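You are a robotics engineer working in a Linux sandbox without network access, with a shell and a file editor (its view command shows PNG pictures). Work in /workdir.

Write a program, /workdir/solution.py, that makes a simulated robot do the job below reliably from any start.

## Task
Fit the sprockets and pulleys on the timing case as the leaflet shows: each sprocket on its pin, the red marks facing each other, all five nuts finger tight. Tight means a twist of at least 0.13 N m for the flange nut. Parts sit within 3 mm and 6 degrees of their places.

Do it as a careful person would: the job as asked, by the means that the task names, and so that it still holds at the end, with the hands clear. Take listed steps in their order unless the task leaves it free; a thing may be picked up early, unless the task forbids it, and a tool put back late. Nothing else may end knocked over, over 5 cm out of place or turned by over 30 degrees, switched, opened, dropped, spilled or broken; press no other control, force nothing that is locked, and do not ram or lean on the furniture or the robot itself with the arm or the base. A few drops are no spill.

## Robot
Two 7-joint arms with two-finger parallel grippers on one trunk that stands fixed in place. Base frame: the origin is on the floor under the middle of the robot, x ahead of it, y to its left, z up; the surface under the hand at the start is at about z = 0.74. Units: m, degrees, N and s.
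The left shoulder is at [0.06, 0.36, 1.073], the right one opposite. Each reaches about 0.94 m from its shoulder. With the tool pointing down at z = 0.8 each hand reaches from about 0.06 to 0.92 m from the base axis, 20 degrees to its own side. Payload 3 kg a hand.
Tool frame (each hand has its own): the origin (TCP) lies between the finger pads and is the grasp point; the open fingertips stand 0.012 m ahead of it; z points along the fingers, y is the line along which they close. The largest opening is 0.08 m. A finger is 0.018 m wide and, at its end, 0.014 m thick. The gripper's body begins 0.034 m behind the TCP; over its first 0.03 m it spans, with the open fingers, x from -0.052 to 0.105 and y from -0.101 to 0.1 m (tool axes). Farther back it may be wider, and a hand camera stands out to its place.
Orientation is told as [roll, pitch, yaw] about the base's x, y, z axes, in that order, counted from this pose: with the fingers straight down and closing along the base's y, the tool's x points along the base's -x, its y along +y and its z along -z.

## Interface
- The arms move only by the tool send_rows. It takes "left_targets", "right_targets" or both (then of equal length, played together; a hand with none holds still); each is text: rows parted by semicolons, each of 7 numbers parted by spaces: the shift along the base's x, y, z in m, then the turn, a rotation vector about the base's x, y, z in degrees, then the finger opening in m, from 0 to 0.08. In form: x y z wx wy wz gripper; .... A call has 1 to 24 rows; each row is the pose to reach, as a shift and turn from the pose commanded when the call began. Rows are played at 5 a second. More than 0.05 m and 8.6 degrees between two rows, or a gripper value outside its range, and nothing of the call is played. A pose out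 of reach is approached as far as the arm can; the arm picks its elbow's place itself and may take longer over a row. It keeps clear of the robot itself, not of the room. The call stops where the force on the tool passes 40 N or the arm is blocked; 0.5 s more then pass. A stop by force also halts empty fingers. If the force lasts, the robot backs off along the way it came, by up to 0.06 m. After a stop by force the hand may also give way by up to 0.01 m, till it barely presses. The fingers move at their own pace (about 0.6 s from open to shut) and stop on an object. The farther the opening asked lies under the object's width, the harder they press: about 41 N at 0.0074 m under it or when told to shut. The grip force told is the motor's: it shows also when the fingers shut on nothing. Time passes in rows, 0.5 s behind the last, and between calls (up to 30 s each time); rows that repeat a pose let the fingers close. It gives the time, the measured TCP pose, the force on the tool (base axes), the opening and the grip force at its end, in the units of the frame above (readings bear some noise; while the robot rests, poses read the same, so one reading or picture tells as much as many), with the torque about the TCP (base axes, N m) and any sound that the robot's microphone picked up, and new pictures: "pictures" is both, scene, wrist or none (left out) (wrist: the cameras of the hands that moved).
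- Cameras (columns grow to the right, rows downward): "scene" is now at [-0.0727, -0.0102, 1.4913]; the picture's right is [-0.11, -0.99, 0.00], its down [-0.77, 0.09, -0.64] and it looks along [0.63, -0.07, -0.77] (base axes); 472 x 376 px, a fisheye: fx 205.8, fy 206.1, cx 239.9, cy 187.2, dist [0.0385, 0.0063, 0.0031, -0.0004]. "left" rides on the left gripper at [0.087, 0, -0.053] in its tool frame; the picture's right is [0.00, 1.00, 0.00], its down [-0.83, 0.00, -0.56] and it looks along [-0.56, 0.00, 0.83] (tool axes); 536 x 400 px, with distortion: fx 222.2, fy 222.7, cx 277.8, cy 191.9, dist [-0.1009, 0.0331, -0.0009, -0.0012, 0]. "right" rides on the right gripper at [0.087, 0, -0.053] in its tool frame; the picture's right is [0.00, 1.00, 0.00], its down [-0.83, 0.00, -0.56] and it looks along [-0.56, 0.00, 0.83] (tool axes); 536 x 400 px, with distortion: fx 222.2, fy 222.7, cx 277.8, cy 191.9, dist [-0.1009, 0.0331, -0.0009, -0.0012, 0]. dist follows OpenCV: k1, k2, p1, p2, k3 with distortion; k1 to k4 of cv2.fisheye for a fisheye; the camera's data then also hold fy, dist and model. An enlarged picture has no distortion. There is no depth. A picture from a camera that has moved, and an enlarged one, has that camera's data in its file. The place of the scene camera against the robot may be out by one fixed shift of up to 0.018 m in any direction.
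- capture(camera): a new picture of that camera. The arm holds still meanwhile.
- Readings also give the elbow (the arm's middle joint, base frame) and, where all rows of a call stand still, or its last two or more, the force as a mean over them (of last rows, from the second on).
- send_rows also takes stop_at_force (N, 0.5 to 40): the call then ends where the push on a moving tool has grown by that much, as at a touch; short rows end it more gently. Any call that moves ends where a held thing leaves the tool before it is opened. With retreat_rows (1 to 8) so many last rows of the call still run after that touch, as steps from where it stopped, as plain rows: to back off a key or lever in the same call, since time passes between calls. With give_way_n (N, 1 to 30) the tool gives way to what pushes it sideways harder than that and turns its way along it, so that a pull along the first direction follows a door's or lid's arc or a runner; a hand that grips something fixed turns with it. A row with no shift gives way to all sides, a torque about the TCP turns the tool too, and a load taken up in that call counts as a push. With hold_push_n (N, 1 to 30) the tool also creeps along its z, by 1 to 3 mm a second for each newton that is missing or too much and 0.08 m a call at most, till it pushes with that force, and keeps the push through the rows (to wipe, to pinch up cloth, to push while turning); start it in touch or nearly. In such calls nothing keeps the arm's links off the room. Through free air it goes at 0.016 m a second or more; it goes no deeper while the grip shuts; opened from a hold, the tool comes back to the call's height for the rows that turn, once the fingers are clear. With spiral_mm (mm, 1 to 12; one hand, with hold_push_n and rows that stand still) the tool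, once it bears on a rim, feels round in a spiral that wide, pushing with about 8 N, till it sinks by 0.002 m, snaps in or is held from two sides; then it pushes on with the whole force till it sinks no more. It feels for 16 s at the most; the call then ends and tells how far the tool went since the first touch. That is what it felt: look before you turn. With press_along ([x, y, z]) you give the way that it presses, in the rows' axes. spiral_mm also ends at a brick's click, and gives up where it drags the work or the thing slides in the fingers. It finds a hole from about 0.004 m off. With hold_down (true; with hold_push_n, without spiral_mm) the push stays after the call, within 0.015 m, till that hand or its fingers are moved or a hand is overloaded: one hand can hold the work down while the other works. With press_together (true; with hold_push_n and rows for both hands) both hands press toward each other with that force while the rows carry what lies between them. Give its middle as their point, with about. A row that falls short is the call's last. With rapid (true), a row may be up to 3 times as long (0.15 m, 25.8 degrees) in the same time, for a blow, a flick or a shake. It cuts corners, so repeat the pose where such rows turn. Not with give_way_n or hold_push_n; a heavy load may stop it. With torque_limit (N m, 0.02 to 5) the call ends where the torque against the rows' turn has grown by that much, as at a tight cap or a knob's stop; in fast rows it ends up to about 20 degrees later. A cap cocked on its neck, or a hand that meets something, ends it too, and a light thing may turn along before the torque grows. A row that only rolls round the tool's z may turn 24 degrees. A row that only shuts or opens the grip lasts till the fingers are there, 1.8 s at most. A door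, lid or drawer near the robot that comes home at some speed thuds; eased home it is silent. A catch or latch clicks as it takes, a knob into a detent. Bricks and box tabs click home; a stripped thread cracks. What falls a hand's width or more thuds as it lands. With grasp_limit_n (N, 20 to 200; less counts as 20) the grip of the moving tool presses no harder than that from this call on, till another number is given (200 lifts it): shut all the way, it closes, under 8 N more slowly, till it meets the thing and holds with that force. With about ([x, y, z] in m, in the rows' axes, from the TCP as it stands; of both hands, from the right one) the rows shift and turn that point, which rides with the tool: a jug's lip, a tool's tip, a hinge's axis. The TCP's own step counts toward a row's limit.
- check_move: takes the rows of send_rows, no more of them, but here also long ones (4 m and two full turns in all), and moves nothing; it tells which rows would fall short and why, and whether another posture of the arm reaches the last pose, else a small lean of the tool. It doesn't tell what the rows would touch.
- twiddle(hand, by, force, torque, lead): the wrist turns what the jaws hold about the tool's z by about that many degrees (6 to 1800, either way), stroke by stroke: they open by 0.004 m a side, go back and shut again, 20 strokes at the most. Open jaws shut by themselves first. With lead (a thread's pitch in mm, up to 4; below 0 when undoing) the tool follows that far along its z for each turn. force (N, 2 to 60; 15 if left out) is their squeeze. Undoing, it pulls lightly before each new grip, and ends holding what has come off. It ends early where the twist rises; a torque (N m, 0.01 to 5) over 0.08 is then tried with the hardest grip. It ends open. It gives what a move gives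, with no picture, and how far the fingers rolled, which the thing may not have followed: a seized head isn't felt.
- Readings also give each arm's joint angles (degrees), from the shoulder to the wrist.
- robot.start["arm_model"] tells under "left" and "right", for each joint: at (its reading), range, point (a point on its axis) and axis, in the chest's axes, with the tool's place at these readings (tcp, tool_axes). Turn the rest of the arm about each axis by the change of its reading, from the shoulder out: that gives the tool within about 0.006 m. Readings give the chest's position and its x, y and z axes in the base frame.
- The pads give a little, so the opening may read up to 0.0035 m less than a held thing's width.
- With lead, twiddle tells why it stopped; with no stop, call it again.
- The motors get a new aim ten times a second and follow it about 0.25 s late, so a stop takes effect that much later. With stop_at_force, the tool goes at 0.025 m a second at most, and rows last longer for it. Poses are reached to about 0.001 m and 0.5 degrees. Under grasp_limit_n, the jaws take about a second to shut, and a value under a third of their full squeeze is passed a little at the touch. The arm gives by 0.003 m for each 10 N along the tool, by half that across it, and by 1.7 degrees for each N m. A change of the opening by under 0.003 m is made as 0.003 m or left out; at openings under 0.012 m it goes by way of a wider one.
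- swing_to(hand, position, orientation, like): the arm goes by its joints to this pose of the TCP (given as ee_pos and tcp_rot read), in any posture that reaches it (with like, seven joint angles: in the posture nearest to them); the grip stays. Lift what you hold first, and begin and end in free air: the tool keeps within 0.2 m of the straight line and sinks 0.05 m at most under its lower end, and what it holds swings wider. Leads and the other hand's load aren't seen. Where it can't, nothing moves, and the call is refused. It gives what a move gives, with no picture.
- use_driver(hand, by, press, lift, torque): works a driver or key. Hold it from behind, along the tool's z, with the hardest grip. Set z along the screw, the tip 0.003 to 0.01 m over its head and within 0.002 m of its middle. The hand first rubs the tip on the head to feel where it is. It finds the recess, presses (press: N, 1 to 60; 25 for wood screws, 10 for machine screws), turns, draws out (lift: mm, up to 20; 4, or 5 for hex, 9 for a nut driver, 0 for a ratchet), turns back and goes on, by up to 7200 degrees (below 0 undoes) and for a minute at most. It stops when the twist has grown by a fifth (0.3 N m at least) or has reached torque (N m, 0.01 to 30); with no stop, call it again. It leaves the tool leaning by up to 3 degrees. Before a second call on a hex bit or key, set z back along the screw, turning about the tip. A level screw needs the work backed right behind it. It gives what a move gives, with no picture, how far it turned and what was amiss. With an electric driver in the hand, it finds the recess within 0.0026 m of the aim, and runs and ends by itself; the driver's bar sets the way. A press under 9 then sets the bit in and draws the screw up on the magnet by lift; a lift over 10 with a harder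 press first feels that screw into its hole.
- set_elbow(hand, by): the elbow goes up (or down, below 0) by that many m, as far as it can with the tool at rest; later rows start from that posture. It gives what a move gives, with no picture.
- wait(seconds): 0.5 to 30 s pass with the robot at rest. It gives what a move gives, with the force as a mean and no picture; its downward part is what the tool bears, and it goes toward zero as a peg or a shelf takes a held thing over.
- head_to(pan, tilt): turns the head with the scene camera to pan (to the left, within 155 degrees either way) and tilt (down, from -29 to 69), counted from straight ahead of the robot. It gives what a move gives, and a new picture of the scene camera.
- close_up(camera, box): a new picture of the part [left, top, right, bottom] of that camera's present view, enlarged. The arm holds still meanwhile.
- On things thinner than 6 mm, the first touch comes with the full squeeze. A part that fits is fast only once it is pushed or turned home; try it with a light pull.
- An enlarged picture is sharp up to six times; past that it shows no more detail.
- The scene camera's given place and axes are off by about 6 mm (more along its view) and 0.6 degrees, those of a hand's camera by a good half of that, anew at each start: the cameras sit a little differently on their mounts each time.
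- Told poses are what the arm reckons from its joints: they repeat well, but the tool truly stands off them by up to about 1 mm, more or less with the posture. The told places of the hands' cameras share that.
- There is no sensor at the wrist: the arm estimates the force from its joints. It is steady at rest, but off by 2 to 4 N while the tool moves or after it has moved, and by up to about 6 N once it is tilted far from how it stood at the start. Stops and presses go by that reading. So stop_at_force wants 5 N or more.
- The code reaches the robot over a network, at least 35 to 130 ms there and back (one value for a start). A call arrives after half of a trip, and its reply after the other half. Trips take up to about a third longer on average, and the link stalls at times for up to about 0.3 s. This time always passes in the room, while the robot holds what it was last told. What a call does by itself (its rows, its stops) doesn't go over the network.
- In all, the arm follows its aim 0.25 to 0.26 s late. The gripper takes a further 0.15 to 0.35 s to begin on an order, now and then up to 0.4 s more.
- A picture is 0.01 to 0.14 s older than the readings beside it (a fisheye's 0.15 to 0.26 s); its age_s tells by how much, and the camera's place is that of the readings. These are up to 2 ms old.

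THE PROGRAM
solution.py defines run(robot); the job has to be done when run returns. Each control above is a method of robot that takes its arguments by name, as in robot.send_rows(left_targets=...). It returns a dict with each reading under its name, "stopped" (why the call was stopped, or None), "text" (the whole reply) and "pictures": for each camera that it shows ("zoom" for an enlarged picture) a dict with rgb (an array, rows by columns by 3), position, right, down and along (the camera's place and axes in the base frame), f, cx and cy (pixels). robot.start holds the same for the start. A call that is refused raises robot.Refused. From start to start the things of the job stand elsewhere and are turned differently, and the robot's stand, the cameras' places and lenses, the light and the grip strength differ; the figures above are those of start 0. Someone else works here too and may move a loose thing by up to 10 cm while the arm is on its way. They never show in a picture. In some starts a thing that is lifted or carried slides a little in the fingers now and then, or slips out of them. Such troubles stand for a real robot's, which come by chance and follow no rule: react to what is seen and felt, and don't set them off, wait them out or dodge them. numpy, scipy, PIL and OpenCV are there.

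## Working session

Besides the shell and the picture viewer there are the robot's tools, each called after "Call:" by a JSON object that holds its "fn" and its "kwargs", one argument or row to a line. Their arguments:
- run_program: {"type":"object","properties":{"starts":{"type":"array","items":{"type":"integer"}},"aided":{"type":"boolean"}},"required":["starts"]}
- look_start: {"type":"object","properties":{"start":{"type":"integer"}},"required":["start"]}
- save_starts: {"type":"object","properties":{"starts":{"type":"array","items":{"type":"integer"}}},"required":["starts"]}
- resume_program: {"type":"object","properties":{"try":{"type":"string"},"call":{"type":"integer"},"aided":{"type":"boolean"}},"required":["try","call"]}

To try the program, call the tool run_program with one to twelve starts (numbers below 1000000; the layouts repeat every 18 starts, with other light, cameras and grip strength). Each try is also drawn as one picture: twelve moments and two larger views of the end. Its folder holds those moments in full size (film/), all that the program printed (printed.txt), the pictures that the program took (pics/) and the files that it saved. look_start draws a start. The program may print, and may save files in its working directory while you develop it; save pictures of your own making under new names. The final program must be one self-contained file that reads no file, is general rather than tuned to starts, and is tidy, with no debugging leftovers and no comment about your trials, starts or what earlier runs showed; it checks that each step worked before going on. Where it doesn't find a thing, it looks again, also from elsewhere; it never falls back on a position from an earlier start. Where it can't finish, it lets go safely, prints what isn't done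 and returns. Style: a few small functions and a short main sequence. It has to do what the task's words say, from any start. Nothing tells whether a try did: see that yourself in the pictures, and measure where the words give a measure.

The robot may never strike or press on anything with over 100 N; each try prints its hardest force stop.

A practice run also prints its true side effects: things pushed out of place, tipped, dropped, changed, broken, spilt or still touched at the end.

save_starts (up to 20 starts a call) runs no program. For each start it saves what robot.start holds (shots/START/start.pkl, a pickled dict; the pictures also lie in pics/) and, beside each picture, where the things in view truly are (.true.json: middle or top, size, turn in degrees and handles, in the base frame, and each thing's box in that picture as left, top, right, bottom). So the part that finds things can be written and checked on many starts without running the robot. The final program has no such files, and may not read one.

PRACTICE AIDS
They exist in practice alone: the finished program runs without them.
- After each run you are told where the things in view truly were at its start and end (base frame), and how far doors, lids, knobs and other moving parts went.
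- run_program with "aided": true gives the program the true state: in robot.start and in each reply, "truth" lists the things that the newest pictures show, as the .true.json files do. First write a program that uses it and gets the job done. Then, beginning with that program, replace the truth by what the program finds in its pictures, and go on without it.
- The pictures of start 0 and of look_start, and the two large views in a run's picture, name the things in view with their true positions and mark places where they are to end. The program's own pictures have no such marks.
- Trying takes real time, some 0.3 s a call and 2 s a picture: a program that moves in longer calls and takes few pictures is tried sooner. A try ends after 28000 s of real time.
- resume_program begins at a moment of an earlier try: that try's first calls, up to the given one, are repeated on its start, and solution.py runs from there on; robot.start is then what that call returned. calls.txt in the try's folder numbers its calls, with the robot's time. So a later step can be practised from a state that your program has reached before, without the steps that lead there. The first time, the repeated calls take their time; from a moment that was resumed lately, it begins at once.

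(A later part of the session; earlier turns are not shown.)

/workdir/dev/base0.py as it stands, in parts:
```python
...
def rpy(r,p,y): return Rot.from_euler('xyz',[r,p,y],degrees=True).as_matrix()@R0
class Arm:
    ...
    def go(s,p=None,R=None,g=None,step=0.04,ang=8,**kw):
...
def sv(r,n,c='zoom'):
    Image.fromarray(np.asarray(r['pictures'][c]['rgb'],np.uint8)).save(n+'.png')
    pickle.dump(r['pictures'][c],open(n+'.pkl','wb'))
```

View /workdir/pics/m1.png

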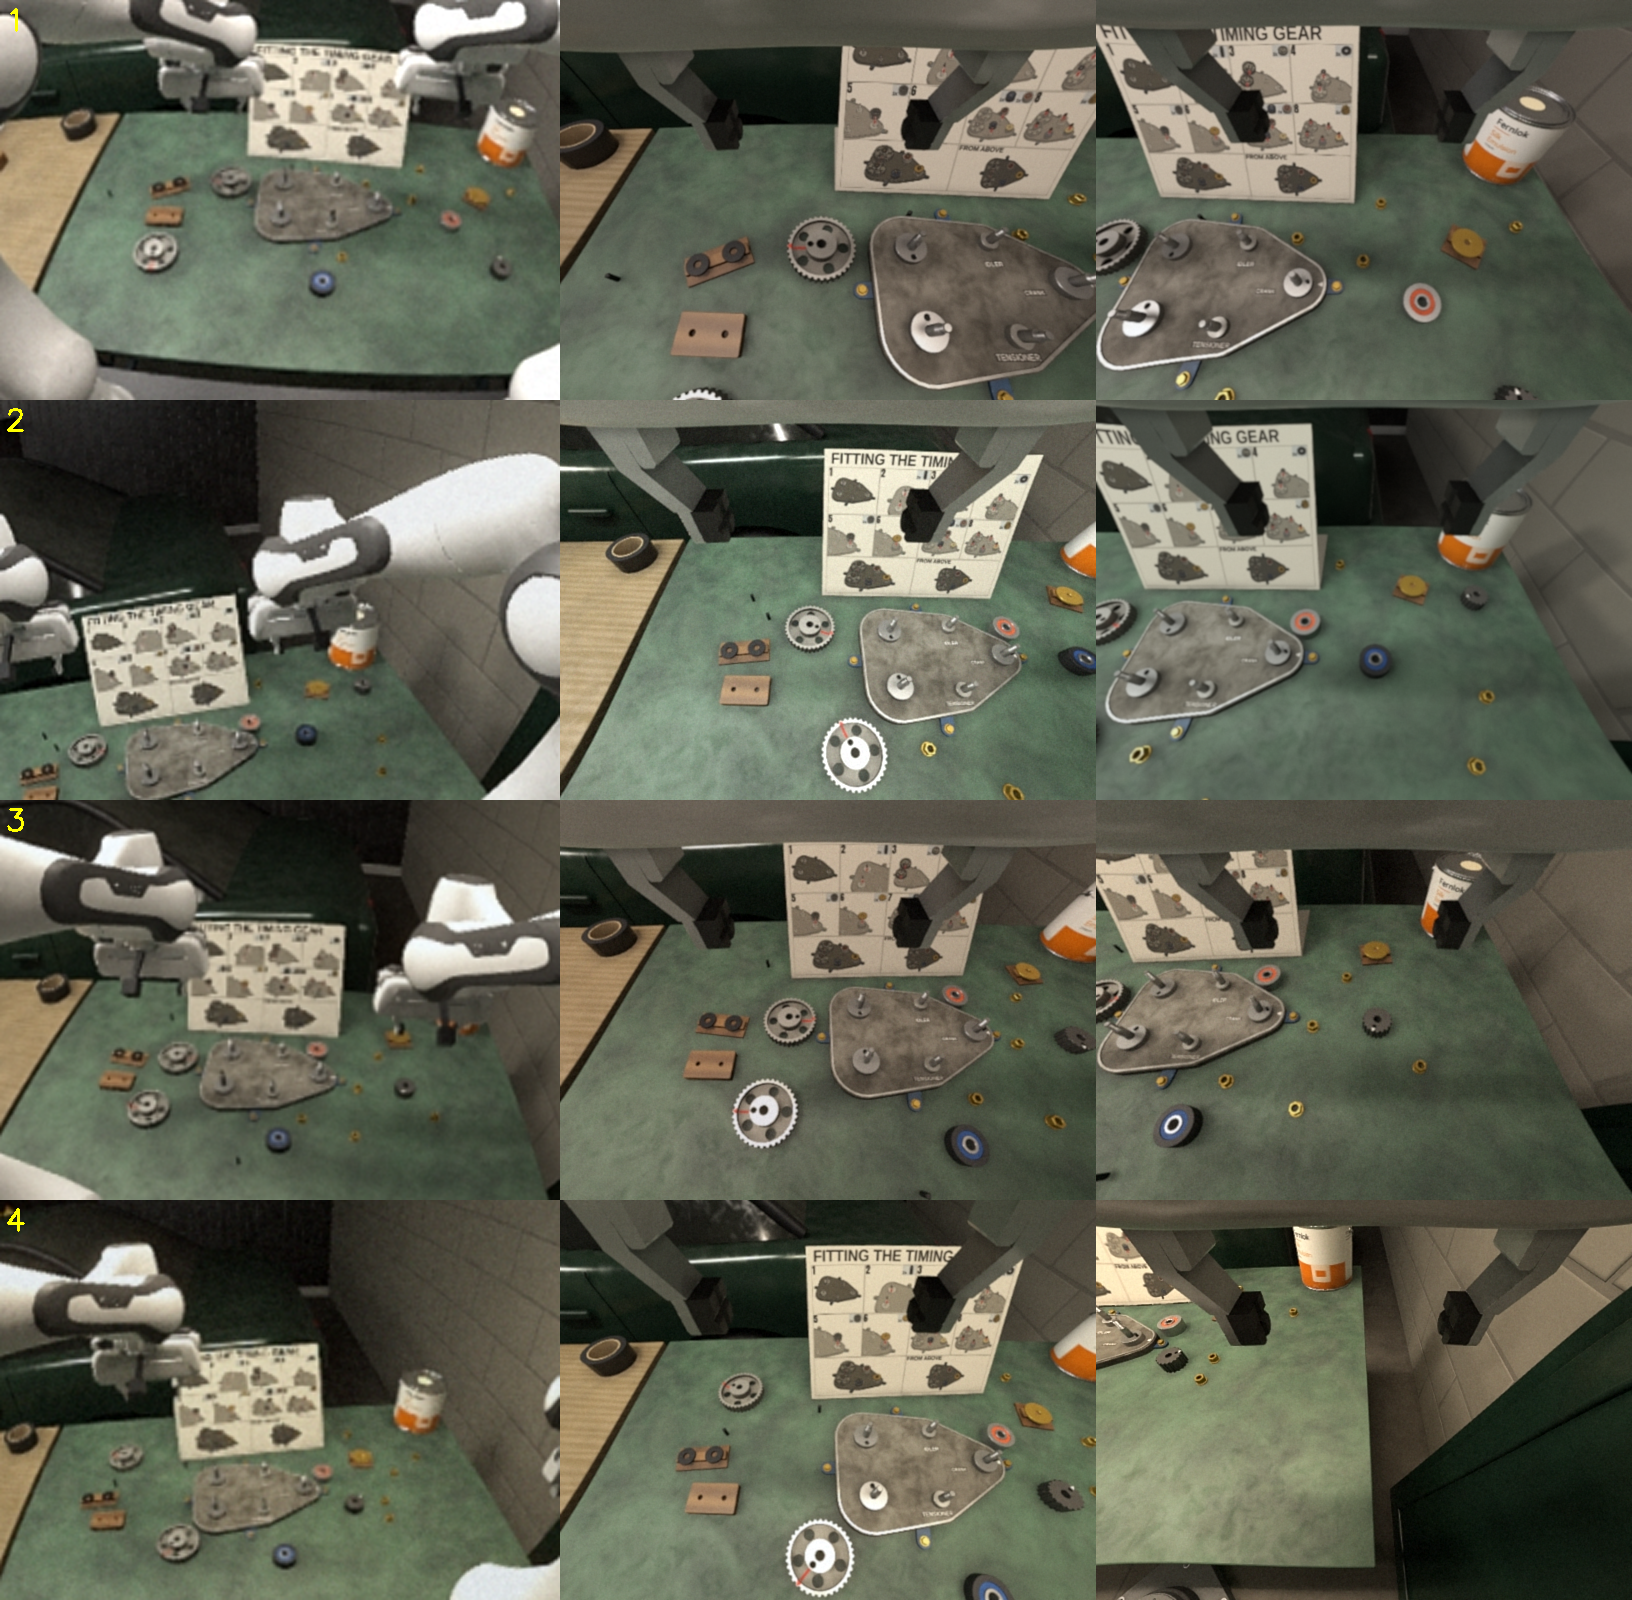

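```bash
cd /workdir; python3 - <<'E'
import json,glob,pickle
import numpy as np
def T(s):
    T={}
    for c in ['left','right','scene']:
        for x in json.load(open(f'shots/{s}/pics/000_{c}.true.json'))['things']:
            T[(x['name'],tuple(x['centre']))]=x
    return T
for s in list(range(18,36))+[42,60]:
    a,b=T(s),T(s%18)
    d=pickle.load(open(f'shots/{s}/start.pkl','rb'));d0=pickle.load(open(f'shots/{s%18}/start.pkl','rb'))
    print(s,len(a),len(b),len(set(a)&set(b)),d['left_ee_pos'],d0['left_ee_pos'],[(k,v['tilt']) for k,v in a.items() if k not in b or v['tilt']][:3])
    P=d['pictures']
    print('    ',np.round(P['left']['position']-d['left_ee_pos'],4),P['left']['along'],P['left']['right'],P['left']['f'],P['left']['cx'],P['right']['f'],d['left_tcp_rot'])
E
```

```text
18 15 16 15 [0.4065, 0.0573, 1.1064] [0.4798, 0.0741, 1.0511] []
     [-0.0853 -0.0004  0.0549] [ 5.608e-01 -3.000e-04 -8.279e-01] [-4.e-04  1.e+00 -6.e-04] 222.2 277.8 222.2 [0.0, 0.0, 0.1]
19 15 16 15 [0.5028, 0.1291, 1.1028] [0.6215, 0.2005, 1.0142] []
     [-0.0882 -0.0001  0.0551] [ 5.616e-01 -5.000e-04 -8.274e-01] [-0.0014  1.     -0.0015] 222.2 277.8 222.2 [0.0, 0.0, 0.1]
20 16 16 15 [0.525, 0.2408, 1.0947] [0.5366, 0.2616, 1.1168] [(('guide rest', (0.767, -0.37, 0.747)), 0)]
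     [-0.0855 -0.0004  0.0551] [ 0.5633 -0.0009 -0.8263] [ 4.e-04  1.e+00 -9.e-04] 222.2 277.8 222.2 [0.0, 0.0, 0.0]
21 16 16 13 [0.5937, 0.3248, 1.0442] [0.4997, 0.2993, 1.0792] [(('drive pin', (0.807, 0.419, 0.752)), 0), (('sprocket washer', (0.636, 0.467, 0.756)), 0), (('washer rest', (0.639, 0.495, 0.747)), 0)]
     [-0.0868 -0.0008  0.0548] [ 0.5625  0.002  -0.8268] [-9.e-04  1.e+00  2.e-03] 222.2 277.8 222.2 [0.0, 0.0, 0.0]
22 16 16 16 [0.542, 0.1695, 1.0267] [0.6011, 0.1549, 1.1098] []
     [-0.087   0.0012  0.0553] [ 0.5624 -0.0012 -0.8269] [ 1.7e-03  1.0e+00 -3.0e-04] 222.2 277.8 222.2 [0.0, 0.0, 0.0]
23 16 16 15 [0.6352, 0.1262, 1.0788] [0.5571, 0.1144, 1.0124] [(('timing leaflet', (0.871, 0.02, 0.873)), 0)]
     [-0.0877  0.0002  0.0549] [ 5.633e-01  5.000e-04 -8.263e-01] [-1.5e-03  1.0e+00 -4.0e-04] 222.2 277.8 222.2 [0.0, 0.0, 0.0]
24 16 16 15 [0.5352, 0.1619, 1.0538] [0.631, 0.2236, 1.0188] [(('drive pin', (0.688, 0.13, 0.744)), 90), (('drive pin', (0.383, 0.185, 0.752)), 0)]
     [-0.0874 -0.0004  0.055 ] [ 5.625e-01  1.000e-04 -8.267e-01] [-1.e-04  1.e+00  0.e+00] 222.2 277.8 222.2 [0.0, 0.0, 0.0]
25 16 16 15 [0.6544, 0.2002, 1.0979] [0.6531, 0.1568, 1.103] [(('washer rest', (0.646, 0.297, 0.747)), 0)]
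     [-0.0874  0.      0.0549] [ 0.562  -0.0019 -0.8271] [3.6e-03 1.0e+00 1.0e-04] 222.2 277.8 222.2 [0.0, -0.1, -0.1]
26 16 16 16 [0.5556, 0.1496, 1.0444] [0.6024, 0.1628, 1.0904] []
     [-0.0866 -0.0007  0.0544] [ 0.5647 -0.0014 -0.8253] [ 2.2e-03  1.0e+00 -1.0e-04] 222.2 277.8 222.2 [0.0, -0.1, -0.1]
27 16 16 16 [0.5293, 0.4319, 1.0153] [0.5886, 0.3509, 1.0783] []
     [-0.0857  0.0009  0.0553] [ 5.608e-01  3.000e-04 -8.279e-01] [-0.e+00  1.e+00  3.e-04] 222.2 277.8 222.2 [0.0, 0.1, 0.0]
28 16 16 12 [0.5691, 0.2059, 1.0457] [0.5866, 0.3435, 1.0181] [(('cam sprocket', (0.66, 0.323, 0.755)), 0), (('crank sprocket', (0.526, -0.221, 0.753)), 0), (('tensioner pulley', (0.638, -0.462, 0.753)), 0)]
     [-0.0872  0.0006  0.0544] [ 0.5629 -0.0013 -0.8266] [ 9.e-04  1.e+00 -1.e-03] 222.2 277.8 222.2 [0.0, 0.0, -0.1]
29 16 16 13 [0.5974, 0.2132, 1.1099] [0.5405, 0.2256, 1.0766] [(('cam sprocket', (0.357, 0.282, 0.755)), 0), (('cam sprocket', (0.577, 0.314, 0.755)), 0), (('timing leaflet', (0.879, 0.063, 0.873)), 0)]
     [-0.0873 -0.0004  0.0545] [ 0.5632 -0.0014 -0.8263] [ 8.0e-04  1.0e+00 -1.2e-03] 222.2 277.8 222.2 [0.0, 0.0, 0.0]
30 16 16 10 [0.6204, 0.1915, 1.1127] [0.6191, 0.1032, 1.0425] [(('drive pin', (0.549, 0.344, 0.752)), 0), (('drive pin', (0.901, 0.262, 0.752)), 0), (('flange nut', (0.723, -0.364, 0.746)), 0)]
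     [-0.0872  0.0008  0.0548] [ 0.5631 -0.0011 -0.8264] [ 5.e-04  1.e+00 -9.e-04] 222.2 277.8 222.2 [0.0, 0.0, 0.0]
31 16 16 16 [0.4942, 0.1515, 1.0163] [0.6015, 0.1856, 1.0205] []
     [-0.0866 -0.0008  0.0547] [ 0.562  -0.001  -0.8272] [ 5.e-04  1.e+00 -8.e-04] 222.2 277.8 222.2 [0.0, 0.0, 0.0]
32 16 16 12 [0.6088, 0.1848, 1.0768] [0.5832, 0.1879, 1.07] [(('drive pin', (0.549, 0.363, 0.752)), 0), (('sprocket washer', (0.777, 0.433, 0.756)), 0), (('crank sprocket', (0.534, -0.408, 0.753)), 0)]
     [-0.086  -0.0004  0.0543] [ 5.606e-01 -2.000e-04 -8.281e-01] [ 2.e-04  1.e+00 -1.e-04] 222.2 277.8 222.2 [0.0, 0.0, 0.0]
33 15 16 13 [0.4056, 0.062, 1.0748] [0.6502, 0.1929, 1.0821] [(('drive pin', (0.616, 0.441, 0.752)), 0), (('flange nut', (0.611, -0.36, 0.746)), 0)]
     [-0.0874  0.0006  0.0555] [ 5.613e-01  6.000e-04 -8.276e-01] [-4.e-04  1.e+00  5.e-04] 222.2 277.8 222.2 [0.0, 0.1, 0.0]
34 16 16 15 [0.6177, 0.2566, 1.049] [0.4619, 0.288, 1.0265] [(('washer rest', (0.682, 0.488, 0.747)), 0)]
     [-0.0872 -0.0002  0.0545] [ 5.619e-01 -6.000e-04 -8.273e-01] [0.004  1.     0.0019] 222.2 277.8 222.2 [0.1, 0.1, -0.2]
35 16 16 14 [0.5012, 0.2204, 1.1011] [0.6355, 0.2054, 1.0248] [(('belt guide', (0.729, -0.387, 0.756)), 0), (('guide rest', (0.729, -0.387, 0.747)), 0)]
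     [-0.0866 -0.001   0.0545] [ 5.625e-01 -3.000e-04 -8.268e-01] [-6.e-04  1.e+00 -7.e-04] 222.2 277.8 222.2 [0.0, 0.0, -0.1]
42 16 16 15 [0.5401, 0.1035, 1.0639] [0.631, 0.2236, 1.0188] [(('drive pin', (0.688, 0.13, 0.744)), 90), (('flange nut', (0.706, -0.28, 0.746)), 0)]
     [-0.0877 -0.0005  0.0551] [ 5.615e-01 -3.000e-04 -8.275e-01] [0.0029 1.     0.0015] 222.2 277.8 222.2 [0.0, 0.1, -0.1]
60 16 16 16 [0.6024, 0.1102, 1.083] [0.631, 0.2236, 1.0188] [(('drive pin', (0.688, 0.13, 0.744)), 90)]
     [-0.0873  0.0013  0.0551] [ 5.632e-01 -3.000e-04 -8.263e-01] [-0.e+00  1.e+00 -5.e-04] 222.2 277.8 222.2 [0.0, -0.1, 0.0]
```

```bash
cd /workdir; cat > dev/vis.py <<'E'
import numpy as np,cv2,pickle,json
from PIL import Image
def project(p,P):
    d=np.asarray(P,float)-p['position']; z=d@p['along']; z=np.where(z<1e-3,1e-3,z)
    x=d@p['right']/z; y=d@p['down']/z
    k=p.get('dist')
    if k is not None and p.get('model')=='fisheye':
        r=np.hypot(x,y)+1e-9; t=np.arctan(r); s=t*(1+k[0]*t**2+k[1]*t**4+k[2]*t**6+k[3]*t**8)/r; x,y=x*s,y*s
    elif k is not None:
        r2=x*x+y*y; s=1+k[0]*r2+k[1]*r2*r2
        x,y=x*s+2*k[2]*x*y+k[3]*(r2+2*x*x), y*s+k[2]*(r2+2*y*y)+2*k[3]*x*y
    return np.stack([x*p['f']+p['cx'],y*p.get('fy',p['f'])+p['cy']],-1)
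def ortho(p,c,half,res,z,grid=None):
    hx,hy=(half,half) if np.isscalar(half) else half
    xs=c[0]+np.arange(hx,-hx,-res); ys=c[1]+np.arange(hy,-hy,-res)
    Y,X=np.meshgrid(ys,xs); uv=project(p,np.stack([X,Y,np.full_like(X,z)],-1)).astype('f4')
    im=cv2.remap(np.asarray(p['rgb'],np.uint8),uv[...,0],uv[...,1],cv2.INTER_CUBIC)
    if grid:
        for x in np.arange(np.ceil(xs[-1]/grid)*grid,xs[0],grid):
            r=int((xs[0]-x)/res); cv2.line(im,(0,r),(10,r),(255,255,0),1); cv2.putText(im,'%.3f'%x,(12,r+4),0,0.4,(255,255,0),1)
        for y in np.arange(np.ceil(ys[-1]/grid)*grid,ys[0],grid):
            r=int((ys[0]-y)/res); cv2.line(im,(r,0),(r,10),(255,255,0),1); cv2.putText(im,'%.3f'%y,(r-15,22),0,0.4,(255,255,0),1)
    return im
def load(f): return pickle.load(open(f,'rb'))
def save(im,f): Image.fromarray(np.asarray(im,np.uint8)).save('/workdir/pics/'+f+'.png')
def tile(ims,n):
    h=max(i.shape[0] for i in ims); w=max(i.shape[1] for i in ims)
    out=np.zeros((h*((len(ims)+n-1)//n),w*n,3),np.uint8)
    for k,i in enumerate(ims): out[k//n*h:k//n*h+i.shape[0],k%n*w:k%n*w+i.shape[1]]=i
    return out
E
cd dev; python3 - <<'E'
from vis import *
p=load('../runs/004_start0/case1.pkl')
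save(ortho(p,(0.71,-0.05),(0.16,0.22),0.0005,0.765,0.02),'o')
E
```

```text
(no output)
```

View /workdir/pics/o.png

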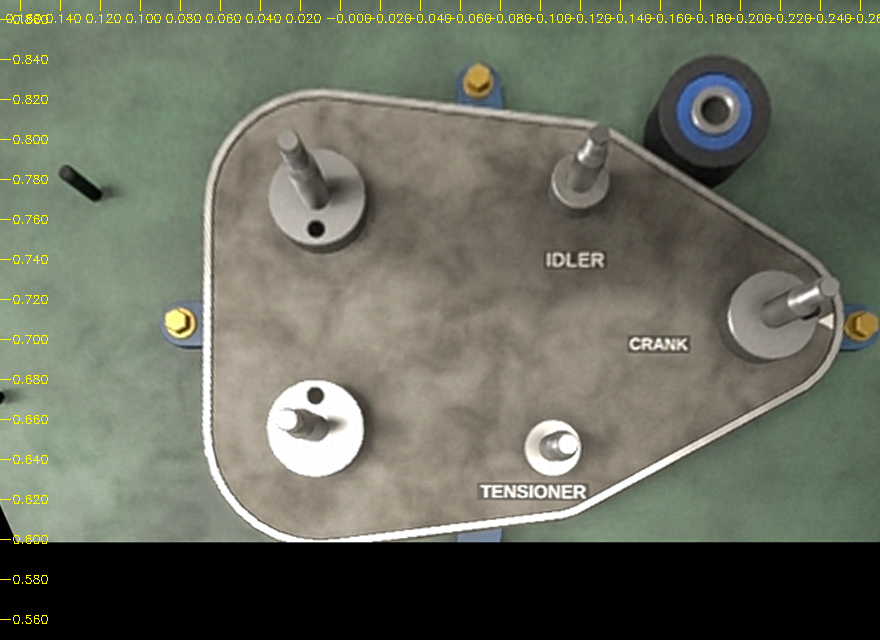

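```bash
cd /workdir; cat >> dev/base0.py <<'E'
CAMP=np.array([0.087,0,-0.053]); CAMR=np.array([[0,1,0],[-0.827,0,-0.562],[-0.562,0,0.827]])
def pix(a,P):
    d=CAMR@(a.mR.T@(np.asarray(P)-a.mp)-CAMP); x,y=d[:2]/d[2]; r2=x*x+y*y; s=1-0.1009*r2+0.0331*r2*r2
    return x*s*222.2+277.8,y*s*222.7+191.9,d[2]
def zoom(a,P,rad,name):
    u,v,z=pix(a,P); h=max(rad/z*222,34); 
    box=[int(max(0,u-h*1.34)),int(max(0,v-h)),int(min(536,u+h*1.34)),int(min(400,v+h))]
    r=a.r.close_up(camera=a.side,box=box); p=r['pictures']['zoom']; p['tcp']=a.mp; p['R']=a.mR; p['side']=a.side; p['box']=box
    sv(r,name); return p
E
cat dev/base0.py > solution.py; cat >> solution.py <<'E'
def run(robot):
    L=Arm(robot,'left'); Rr=Arm(robot,'right')
    Rr.go([0.45,-0.5,1.0])
    S={'A':(0.768,0.012),'B':(0.655,0.012),'T':(0.645,-0.106),'I':(0.778,-0.12),'C':(0.71,-0.214)}
    for n in 'BA':
        for y in (-90,-30,30,90) if n=='B' else (-60,0,60):
            L.go([*S[n],0.87],rpy(0,0,y)); zoom(L,[*S[n],0.785],0.04,'%s_%d'%(n,y))
            print(n,y,L.mp,L.last['left_joint angles'])
    L.go([0.68,0.10,0.84],rpy(0,-35,-90)); zoom(L,[*S['B'],0.785],0.04,'B_side')
    L.go([0.62,0.13,0.9],rpy(0,0,0))
    for n,P,r in (('pin',(0.671,0.192,0.752),0.02),('cam',(0.53,0.13,0.755),0.065),('wash',(0.72,0.31,0.756),0.05)):
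        for y in (-60,30):
            L.go([*P[:2],0.85],rpy(0,0,y)); zoom(L,P,r,'%s_%d'%(n,y))
    L.go([0.45,0.4,1.0],rpy(0,0,0))
    L=Rr
    for n in 'TIC':
        for y in (-60,0,60):
            L.go([*S[n],0.87],rpy(0,0,y)); zoom(L,[*S[n],0.785],0.04,'%s_%d'%(n,y))
    L.go([0.70,-0.30,0.84],rpy(0,-35,90)); zoom(L,[*S['C'],0.785],0.04,'C_side'); zoom(L,[*S['T'],0.785],0.04,'T_side')
    for n,P,r in (('idl',(0.565,-0.293,0.753),0.04),('nut',(0.649,-0.434,0.746),0.02),('crank',(0.7,-0.605,0.753),0.04)):
        for y in (-60,30):
            L.go([*P[:2],0.83],rpy(0,0,y)); zoom(L,P,r,'%s_%d'%(n,y))
    L.go([0.86,-0.398,0.83],rpy(0,-25,0)); zoom(L,(0.936,-0.398,0.756),0.05,'guide')
E
```

```text
(no output)
```

Call:
{"fn": "run_program", "kwargs": {
  "starts": [0]
}}

```text
start 0: the program ran to its end; ended at 99 s after 66 calls; force stops 0; side effects: none; picture: runs/007_start0/film.png
truly, at the start (base frame, m): drive pin middle [0.781, 0.14, 0.752], turned 49.0 degrees; cam sprocket middle [0.53, 0.13, 0.755], turned -122.0 degrees; sprocket washer middle [0.718, 0.338, 0.756], turned -86.0 degrees; drive pin middle [0.671, 0.192, 0.752], turned -4.0 degrees; cam sprocket middle [0.846, 0.302, 0.755], turned 172.0 degrees; sprocket washer middle [0.722, 0.283, 0.756], turned -86.0 degrees; crank sprocket middle [0.7, -0.605, 0.753], turned -149.0 degrees; belt guide middle [0.936, -0.398, 0.756], turned -80.0 degrees; idler pulley middle [0.565, -0.293, 0.753], turned 177.0 degrees; tensioner pulley middle [0.812, -0.184, 0.753], turned -157.0 degrees; flange nut middle [0.746, -0.351, 0.746], turned 149.0 degrees; flange nut middle [0.649, -0.434, 0.746], turned -80.0 degrees; flange nut middle [0.765, -0.528, 0.746], turned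 -156.0 degrees; flange nut middle [0.843, -0.382, 0.746], turned 30.0 degrees; flange nut middle [0.637, -0.347, 0.746], turned -135.0 degrees; pin rack middle [0.65, 0.295, 0.748], turned -90.0 degrees
truly, at the end (base frame, m): drive pin middle [0.781, 0.14, 0.752], turned 49.0 degrees; cam sprocket middle [0.53, 0.13, 0.755], turned -122.0 degrees; sprocket washer middle [0.718, 0.338, 0.756], turned -86.0 degrees; drive pin middle [0.671, 0.192, 0.752], turned -4.0 degrees; cam sprocket middle [0.846, 0.302, 0.755], turned 172.0 degrees; sprocket washer middle [0.722, 0.283, 0.756], turned -86.0 degrees; crank sprocket middle [0.7, -0.605, 0.753], turned -149.0 degrees; belt guide middle [0.936, -0.398, 0.756], turned -80.0 degrees; idler pulley middle [0.565, -0.293, 0.753], turned 177.0 degrees; tensioner pulley middle [0.812, -0.184, 0.753], turned -157.0 degrees; flange nut middle [0.746, -0.351, 0.746], turned 149.0 degrees; flange nut middle [0.649, -0.434, 0.746], turned -80.0 degrees; flange nut middle [0.765, -0.528, 0.746], turned -156.0 degrees; flange nut middle [0.843, -0.382, 0.746], turned 30.0 degrees; flange nut middle [0.637, -0.347, 0.746], turned -135.0 degrees; guide rest middle [0.936, -0.398, 0.747], turned -80.0 degrees
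B -90 [0.6546 0.0124 0.8705] [7.0, 42.0, 27.9, 92.7, -23.4, 51.4, -46.5]
B -30 [0.6548 0.0118 0.8705] [16.1, 39.4, 16.8, 93.4, -13.7, 49.2, 8.5]
B 30 [0.6546 0.0118 0.8708] [25.6, 38.1, 5.5, 93.8, -4.3, 48.3, 63.1]
B 90 [0.6545 0.0126 0.8698] [33.9, 38.1, -4.3, 93.8, 3.8, 48.3, 118.3]
A -60 [0.7673 0.0126 0.8709] [16.3, 62.1, 19.0, 52.8, -18.2, 67.6, -27.5]
A 0 [0.7677 0.0118 0.8695] [21.2, 61.3, 9.6, 52.4, -9.3, 67.1, 29.8]
A 60 [0.7679 0.012  0.8704] [26.0, 60.6, 0.4, 53.0, -0.4, 66.3, 86.5]
```

```bash
cd /workdir/dev; python3 - <<'E'
from vis import *
D='../runs/007_start0/'
save(tile([load(D+n+'.pkl')['rgb'][::-1,::-1] for n in 'B_-90 B_30 B_side A_0 T_0 T_side I_0 C_-60 C_side'.split()],3),'t1')
save(tile([load(D+n+'.pkl')['rgb'][::-1,::-1] for n in 'pin_30 cam_30 cam_-60 wash_30 wash_-60 idl_30 nut_30 crank_30 guide'.split()],3),'t2')
E
```

```text
(no output)
```

View /workdir/pics/t1.png

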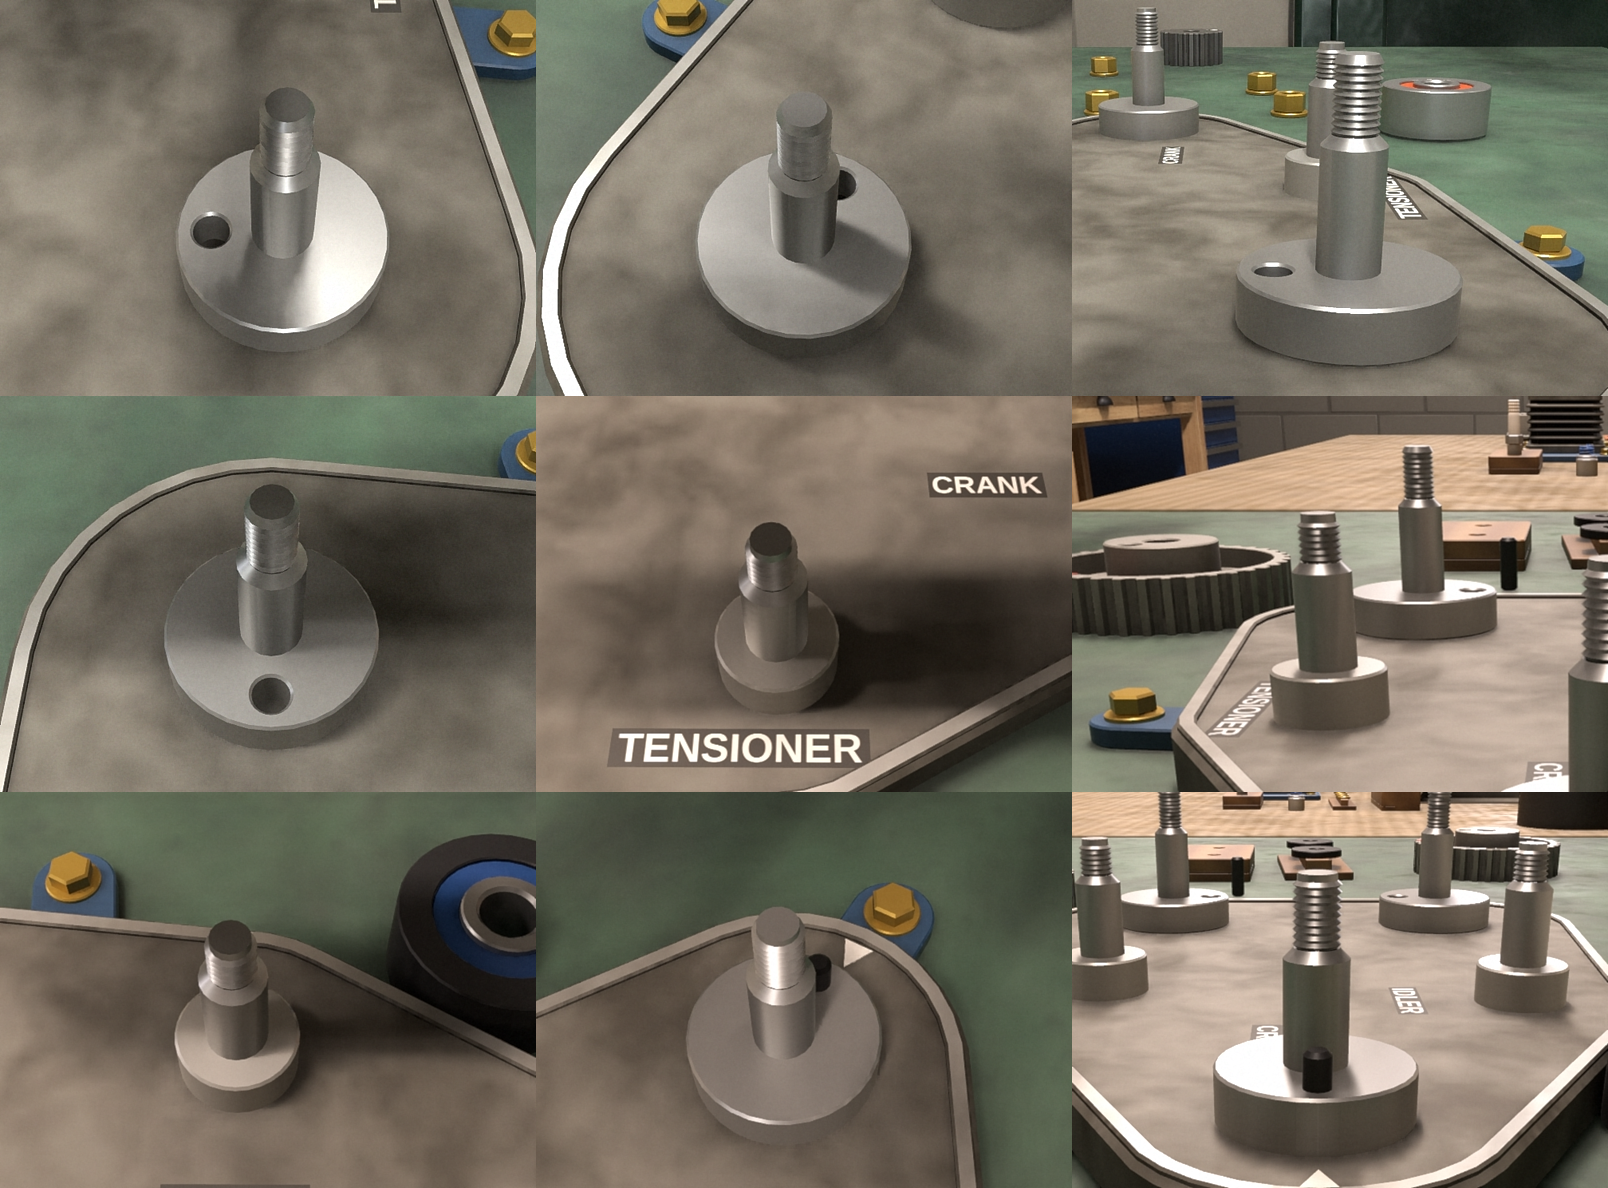

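View /workdir/pics/t2.png

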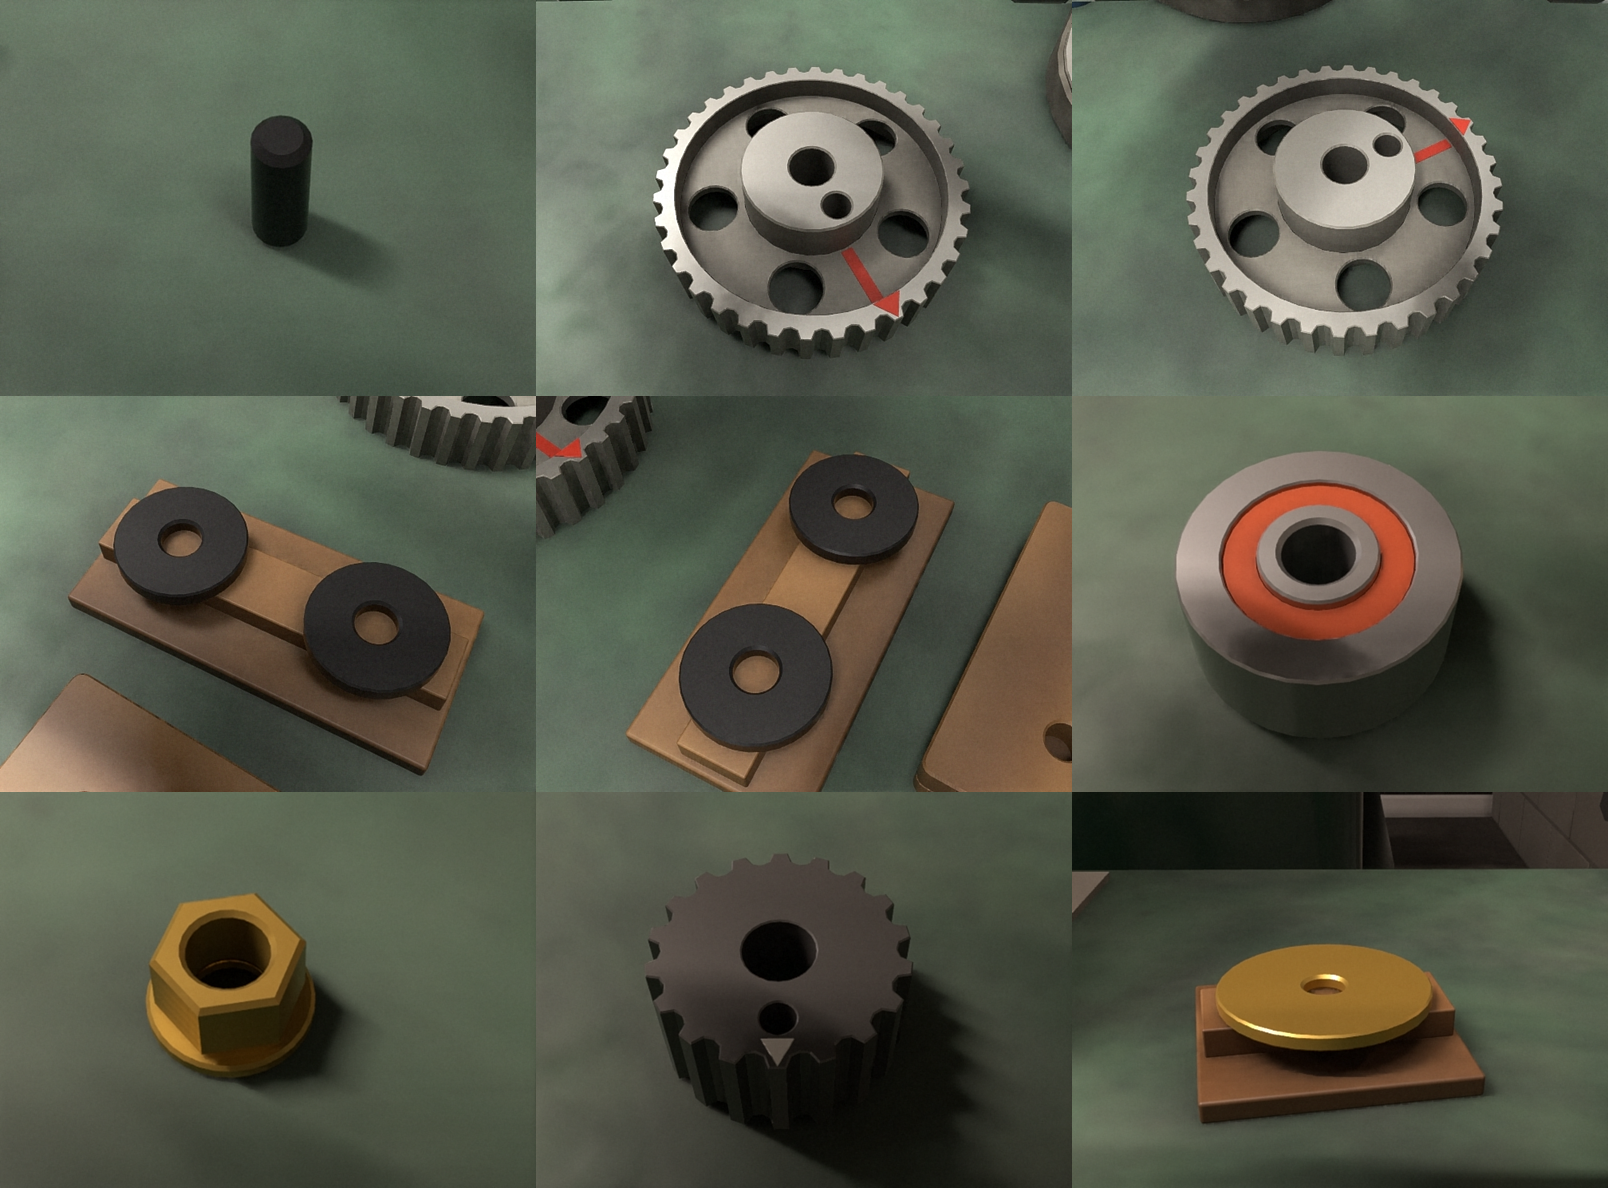

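```bash
cd /workdir/dev; python3 - <<'E'
from vis import *
import glob
np.set_printoptions(precision=4,suppress=True,linewidth=200)
for f in sorted(glob.glob('../runs/007_start0/*.pkl')):
    p=load(f); R=p['R']
    print(f[-14:],p['side'],R.T@(p['position']-p['tcp']),R.T@p['along'],R.T@p['right'],p['f'],p['cx'],p['cy'],p['box'],p['rgb'].shape)
E
```

```text
art0/A_-60.pkl left [ 0.087   0.0008 -0.0545] [-0.5625  0.0013  0.8268] [ 0.0018  1.     -0.0003] 801.8 268.5 226.9 [205, 130, 350, 238] (396, 536, 3)
start0/A_0.pkl left [ 0.0865  0.0008 -0.0549] [-0.5621 -0.0002  0.8271] [-0.0008  1.     -0.0002] 793.8 270.4 224.6 [204, 130, 350, 239] (396, 536, 3)
tart0/A_60.pkl left [ 0.0857  0.0004 -0.0545] [-0.5623 -0.0015  0.827 ] [-0.0013  1.      0.0009] 794.5 270.4 228.4 [204, 129, 350, 238] (396, 536, 3)
art0/B_-30.pkl left [ 0.0869  0.0005 -0.0544] [-0.5629  0.      0.8266] [-0.0004  1.     -0.0003] 793.8 266.8 228.2 [205, 129, 351, 238] (396, 536, 3)
art0/B_-90.pkl left [ 0.0872  0.0001 -0.0544] [-0.5626  0.0011  0.8268] [ 0.0015  1.     -0.0003] 793.8 264.9 228.2 [206, 129, 351, 238] (396, 536, 3)
tart0/B_30.pkl left [ 0.0857  0.0005 -0.0545] [-0.562  -0.0001  0.8271] [-0.001   1.     -0.0005] 801.8 268.5 226.9 [205, 130, 350, 238] (396, 536, 3)
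tart0/B_90.pkl left [ 0.0863 -0.0003 -0.0548] [-0.5623 -0.001   0.827 ] [-0.0016  1.      0.0001] 794.5 272.4 228.4 [203, 129, 350, 238] (396, 536, 3)
rt0/B_side.pkl left [ 0.0868  0.0001 -0.0549] [-0.5635  0.002   0.8261] [ 0.0019  1.     -0.0011] 935.8 390.7 93.1 [188, 170, 311, 262] (396, 536, 3)
art0/C_-60.pkl right [ 0.0861 -0.0001 -0.0534] [-0.5636  0.0012  0.826 ] [-0.0008  1.     -0.0019] 793.8 266.8 224.6 [205, 130, 351, 239] (396, 536, 3)
start0/C_0.pkl right [ 0.0864 -0.0004 -0.0531] [-0.5627 -0.0011  0.8267] [0.     1.     0.0013] 793.8 266.8 228.2 [205, 129, 351, 238] (396, 536, 3)
tart0/C_60.pkl right [ 0.0867 -0.001  -0.0535] [-0.5621  0.0005  0.8271] [0.0022 1.     0.001 ] 801.1 266.7 226.7 [205, 130, 351, 238] (396, 536, 3)
rt0/C_side.pkl right [ 0.0873 -0.0004 -0.0537] [-0.5614  0.0001  0.8276] [0.0007 1.     0.0003] 940.4 319.2 93.1 [204, 170, 328, 262] (396, 536, 3)
art0/I_-60.pkl right [ 0.0854  0.0001 -0.0533] [-0.562  -0.0018  0.8272] [-0.0029  1.      0.0003] 794.5 270.4 228.4 [204, 129, 350, 238] (396, 536, 3)
start0/I_0.pkl right [ 0.0858 -0.0006 -0.0532] [-0.562  -0.0007  0.8271] [-0.0017  1.     -0.0003] 793.8 266.8 228.2 [205, 129, 351, 238] (396, 536, 3)
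tart0/I_60.pkl right [ 0.0868 -0.0004 -0.0533] [-0.5621 -0.001   0.827 ] [-0.0011  0.9999  0.0004] 793.8 270.4 224.6 [204, 130, 350, 239] (396, 536, 3)
art0/T_-60.pkl right [ 0.086  -0.0003 -0.0527] [-0.5634  0.0001  0.8262] [ 0.0002  1.     -0.    ] 793.8 270.4 224.6 [204, 130, 350, 239] (396, 536, 3)
start0/T_0.pkl right [ 0.0861 -0.0008 -0.0534] [-0.5624 -0.      0.8268] [-0.0005  1.     -0.0003] 793.8 270.4 224.6 [204, 130, 350, 239] (396, 536, 3)
tart0/T_60.pkl right [ 0.087  -0.0008 -0.0536] [-0.5618 -0.0001  0.8273] [0.0002 1.     0.0003] 786.6 268.5 222.6 [204, 130, 351, 240] (396, 536, 3)
rt0/T_side.pkl right [ 0.0873 -0.0004 -0.0537] [-0.5613  0.0001  0.8277] [0.0007 1.     0.0003] 1253.1 31.2 -62.8 [273, 203, 364, 271] (396, 536, 3)
t0/cam_-60.pkl left [ 0.0874  0.0006 -0.0546] [-0.5619 -0.0005  0.8273] [0.0002 1.     0.0008] 500.7 269.2 234.3 [164, 92, 390, 261] (396, 536, 3)
rt0/cam_30.pkl left [ 0.0864  0.0007 -0.0547] [-0.5628  0.0004  0.8267] [ 0.0002  1.0001 -0.0002] 500.7 269.2 234.3 [164, 92, 390, 261] (396, 536, 3)
/crank_-60.pkl right [ 0.0858  0.0001 -0.0533] [-0.5634  0.0008  0.8262] [0.0023 1.     0.0005] 758.0 266.6 200.7 [202, 134, 354, 248] (396, 536, 3)
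0/crank_30.pkl right [ 0.0868 -0.0009 -0.0533] [-0.5628 -0.0005  0.8266] [-0.0008  1.      0.0001] 758.0 268.5 200.7 [201, 134, 354, 248] (396, 536, 3)
art0/guide.pkl right [ 0.0864 -0.0007 -0.0527] [-0.5627  0.0015  0.8267] [ 0.0022  1.     -0.0003] 756.2 268.5 127.1 [202, 155, 353, 269] (396, 536, 3)
t0/idl_-60.pkl right [ 0.0858  0.0002 -0.0532] [-0.5629  0.0006  0.8265] [0.0015 0.9999 0.0002] 765.2 270.5 202.3 [201, 134, 353, 247] (396, 536, 3)
rt0/idl_30.pkl right [ 0.0862 -0.0006 -0.0533] [-0.562  -0.0003  0.8272] [-0.0005  1.0001  0.    ] 765.9 272.0 205.9 [201, 133, 352, 246] (396, 536, 3)
t0/nut_-60.pkl right [ 0.0858 -0.0001 -0.053 ] [-0.5632  0.0003  0.8264] [0.001  0.9999 0.0002] 1285.0 269.5 243.7 [232, 150, 323, 218] (396, 536, 3)
rt0/nut_30.pkl right [ 0.0865 -0.0005 -0.0529] [-0.5623 -0.0006  0.827 ] [-0.0013  1.     -0.0002] 1285.0 266.5 237.8 [232, 151, 324, 219] (396, 536, 3)
t0/pin_-60.pkl left [ 0.0872  0.0007 -0.0547] [-0.5633  0.      0.8262] [0.0009 1.     0.0006] 1285.0 263.7 296.2 [233, 141, 324, 209] (396, 536, 3)
rt0/pin_30.pkl left [ 0.0862  0.0004 -0.0548] [-0.5629 -0.0016  0.8264] [-0.0008  1.      0.0016] 1285.0 269.5 296.2 [232, 141, 323, 209] (396, 536, 3)
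0/wash_-60.pkl left [ 0.0871  0.0009 -0.0547] [-0.5626  0.0009  0.8268] [ 0.0007  1.     -0.0005] 660.7 266.8 240.5 [191, 113, 365, 243] (396, 536, 3)
t0/wash_30.pkl left [ 0.0857  0.0007 -0.0546] [-0.5617 -0.0013  0.8273] [-0.0013  1.      0.0006] 660.7 266.8 240.5 [191, 113, 365, 243] (396, 536, 3)
```

```bash
cd /workdir/dev; python3 - <<'E'
from vis import *
from scipy.optimize import least_squares
np.set_printoptions(precision=4,suppress=True,linewidth=200)
D='../runs/007_start0/'
def tri(obs):
    f=lambda P: np.concatenate([project(load(D+n+'.pkl'),P)-[535-u,395-v] for n,u,v in obs])
    s=least_squares(f,[0.65,0,0.78]); print(s.x,s.fun)
tri([('B_-90',290,107),('B_30',268,112),('B_side',287,56)])
tri([('B_-90',283,238),('B_30',268,243),('B_side',277,268)])
tri([('B_-90',210,230),('B_30',301,183),('B_side',201,269)])
tri([('T_0',235,142),('T_side',246,118)])
tri([('C_-60',242,135),('C_side',246,82)])
ims=[]
for n in ['B_side','T_side','C_side']:
    ims.append(cv2.resize(load(D+n+'.pkl')['rgb'][::-1,::-1][:,130:400],None,fx=2,fy=2,interpolation=cv2.INTER_CUBIC))
save(tile(ims,3),'t1')
E
```

```text
[0.6523 0.0121 0.8162] [ 7.0923  3.9075  8.0983 -8.0968  3.1428  3.089 ]
[0.6522 0.0122 0.7711] [ 3.5301  6.3533  7.974  -3.2718  3.0056 -1.4227]
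[0.6685 0.0123 0.7721] [ 4.1129  0.4011  4.818  -6.5348  2.7239  3.2411]
[ 0.643  -0.1016  0.805 ] [-1.9755 -9.4726 -9.6832  7.4776]
[ 0.7101 -0.2103  0.8092] [-14.5683 -10.5589 -18.8614   6.6111]
```

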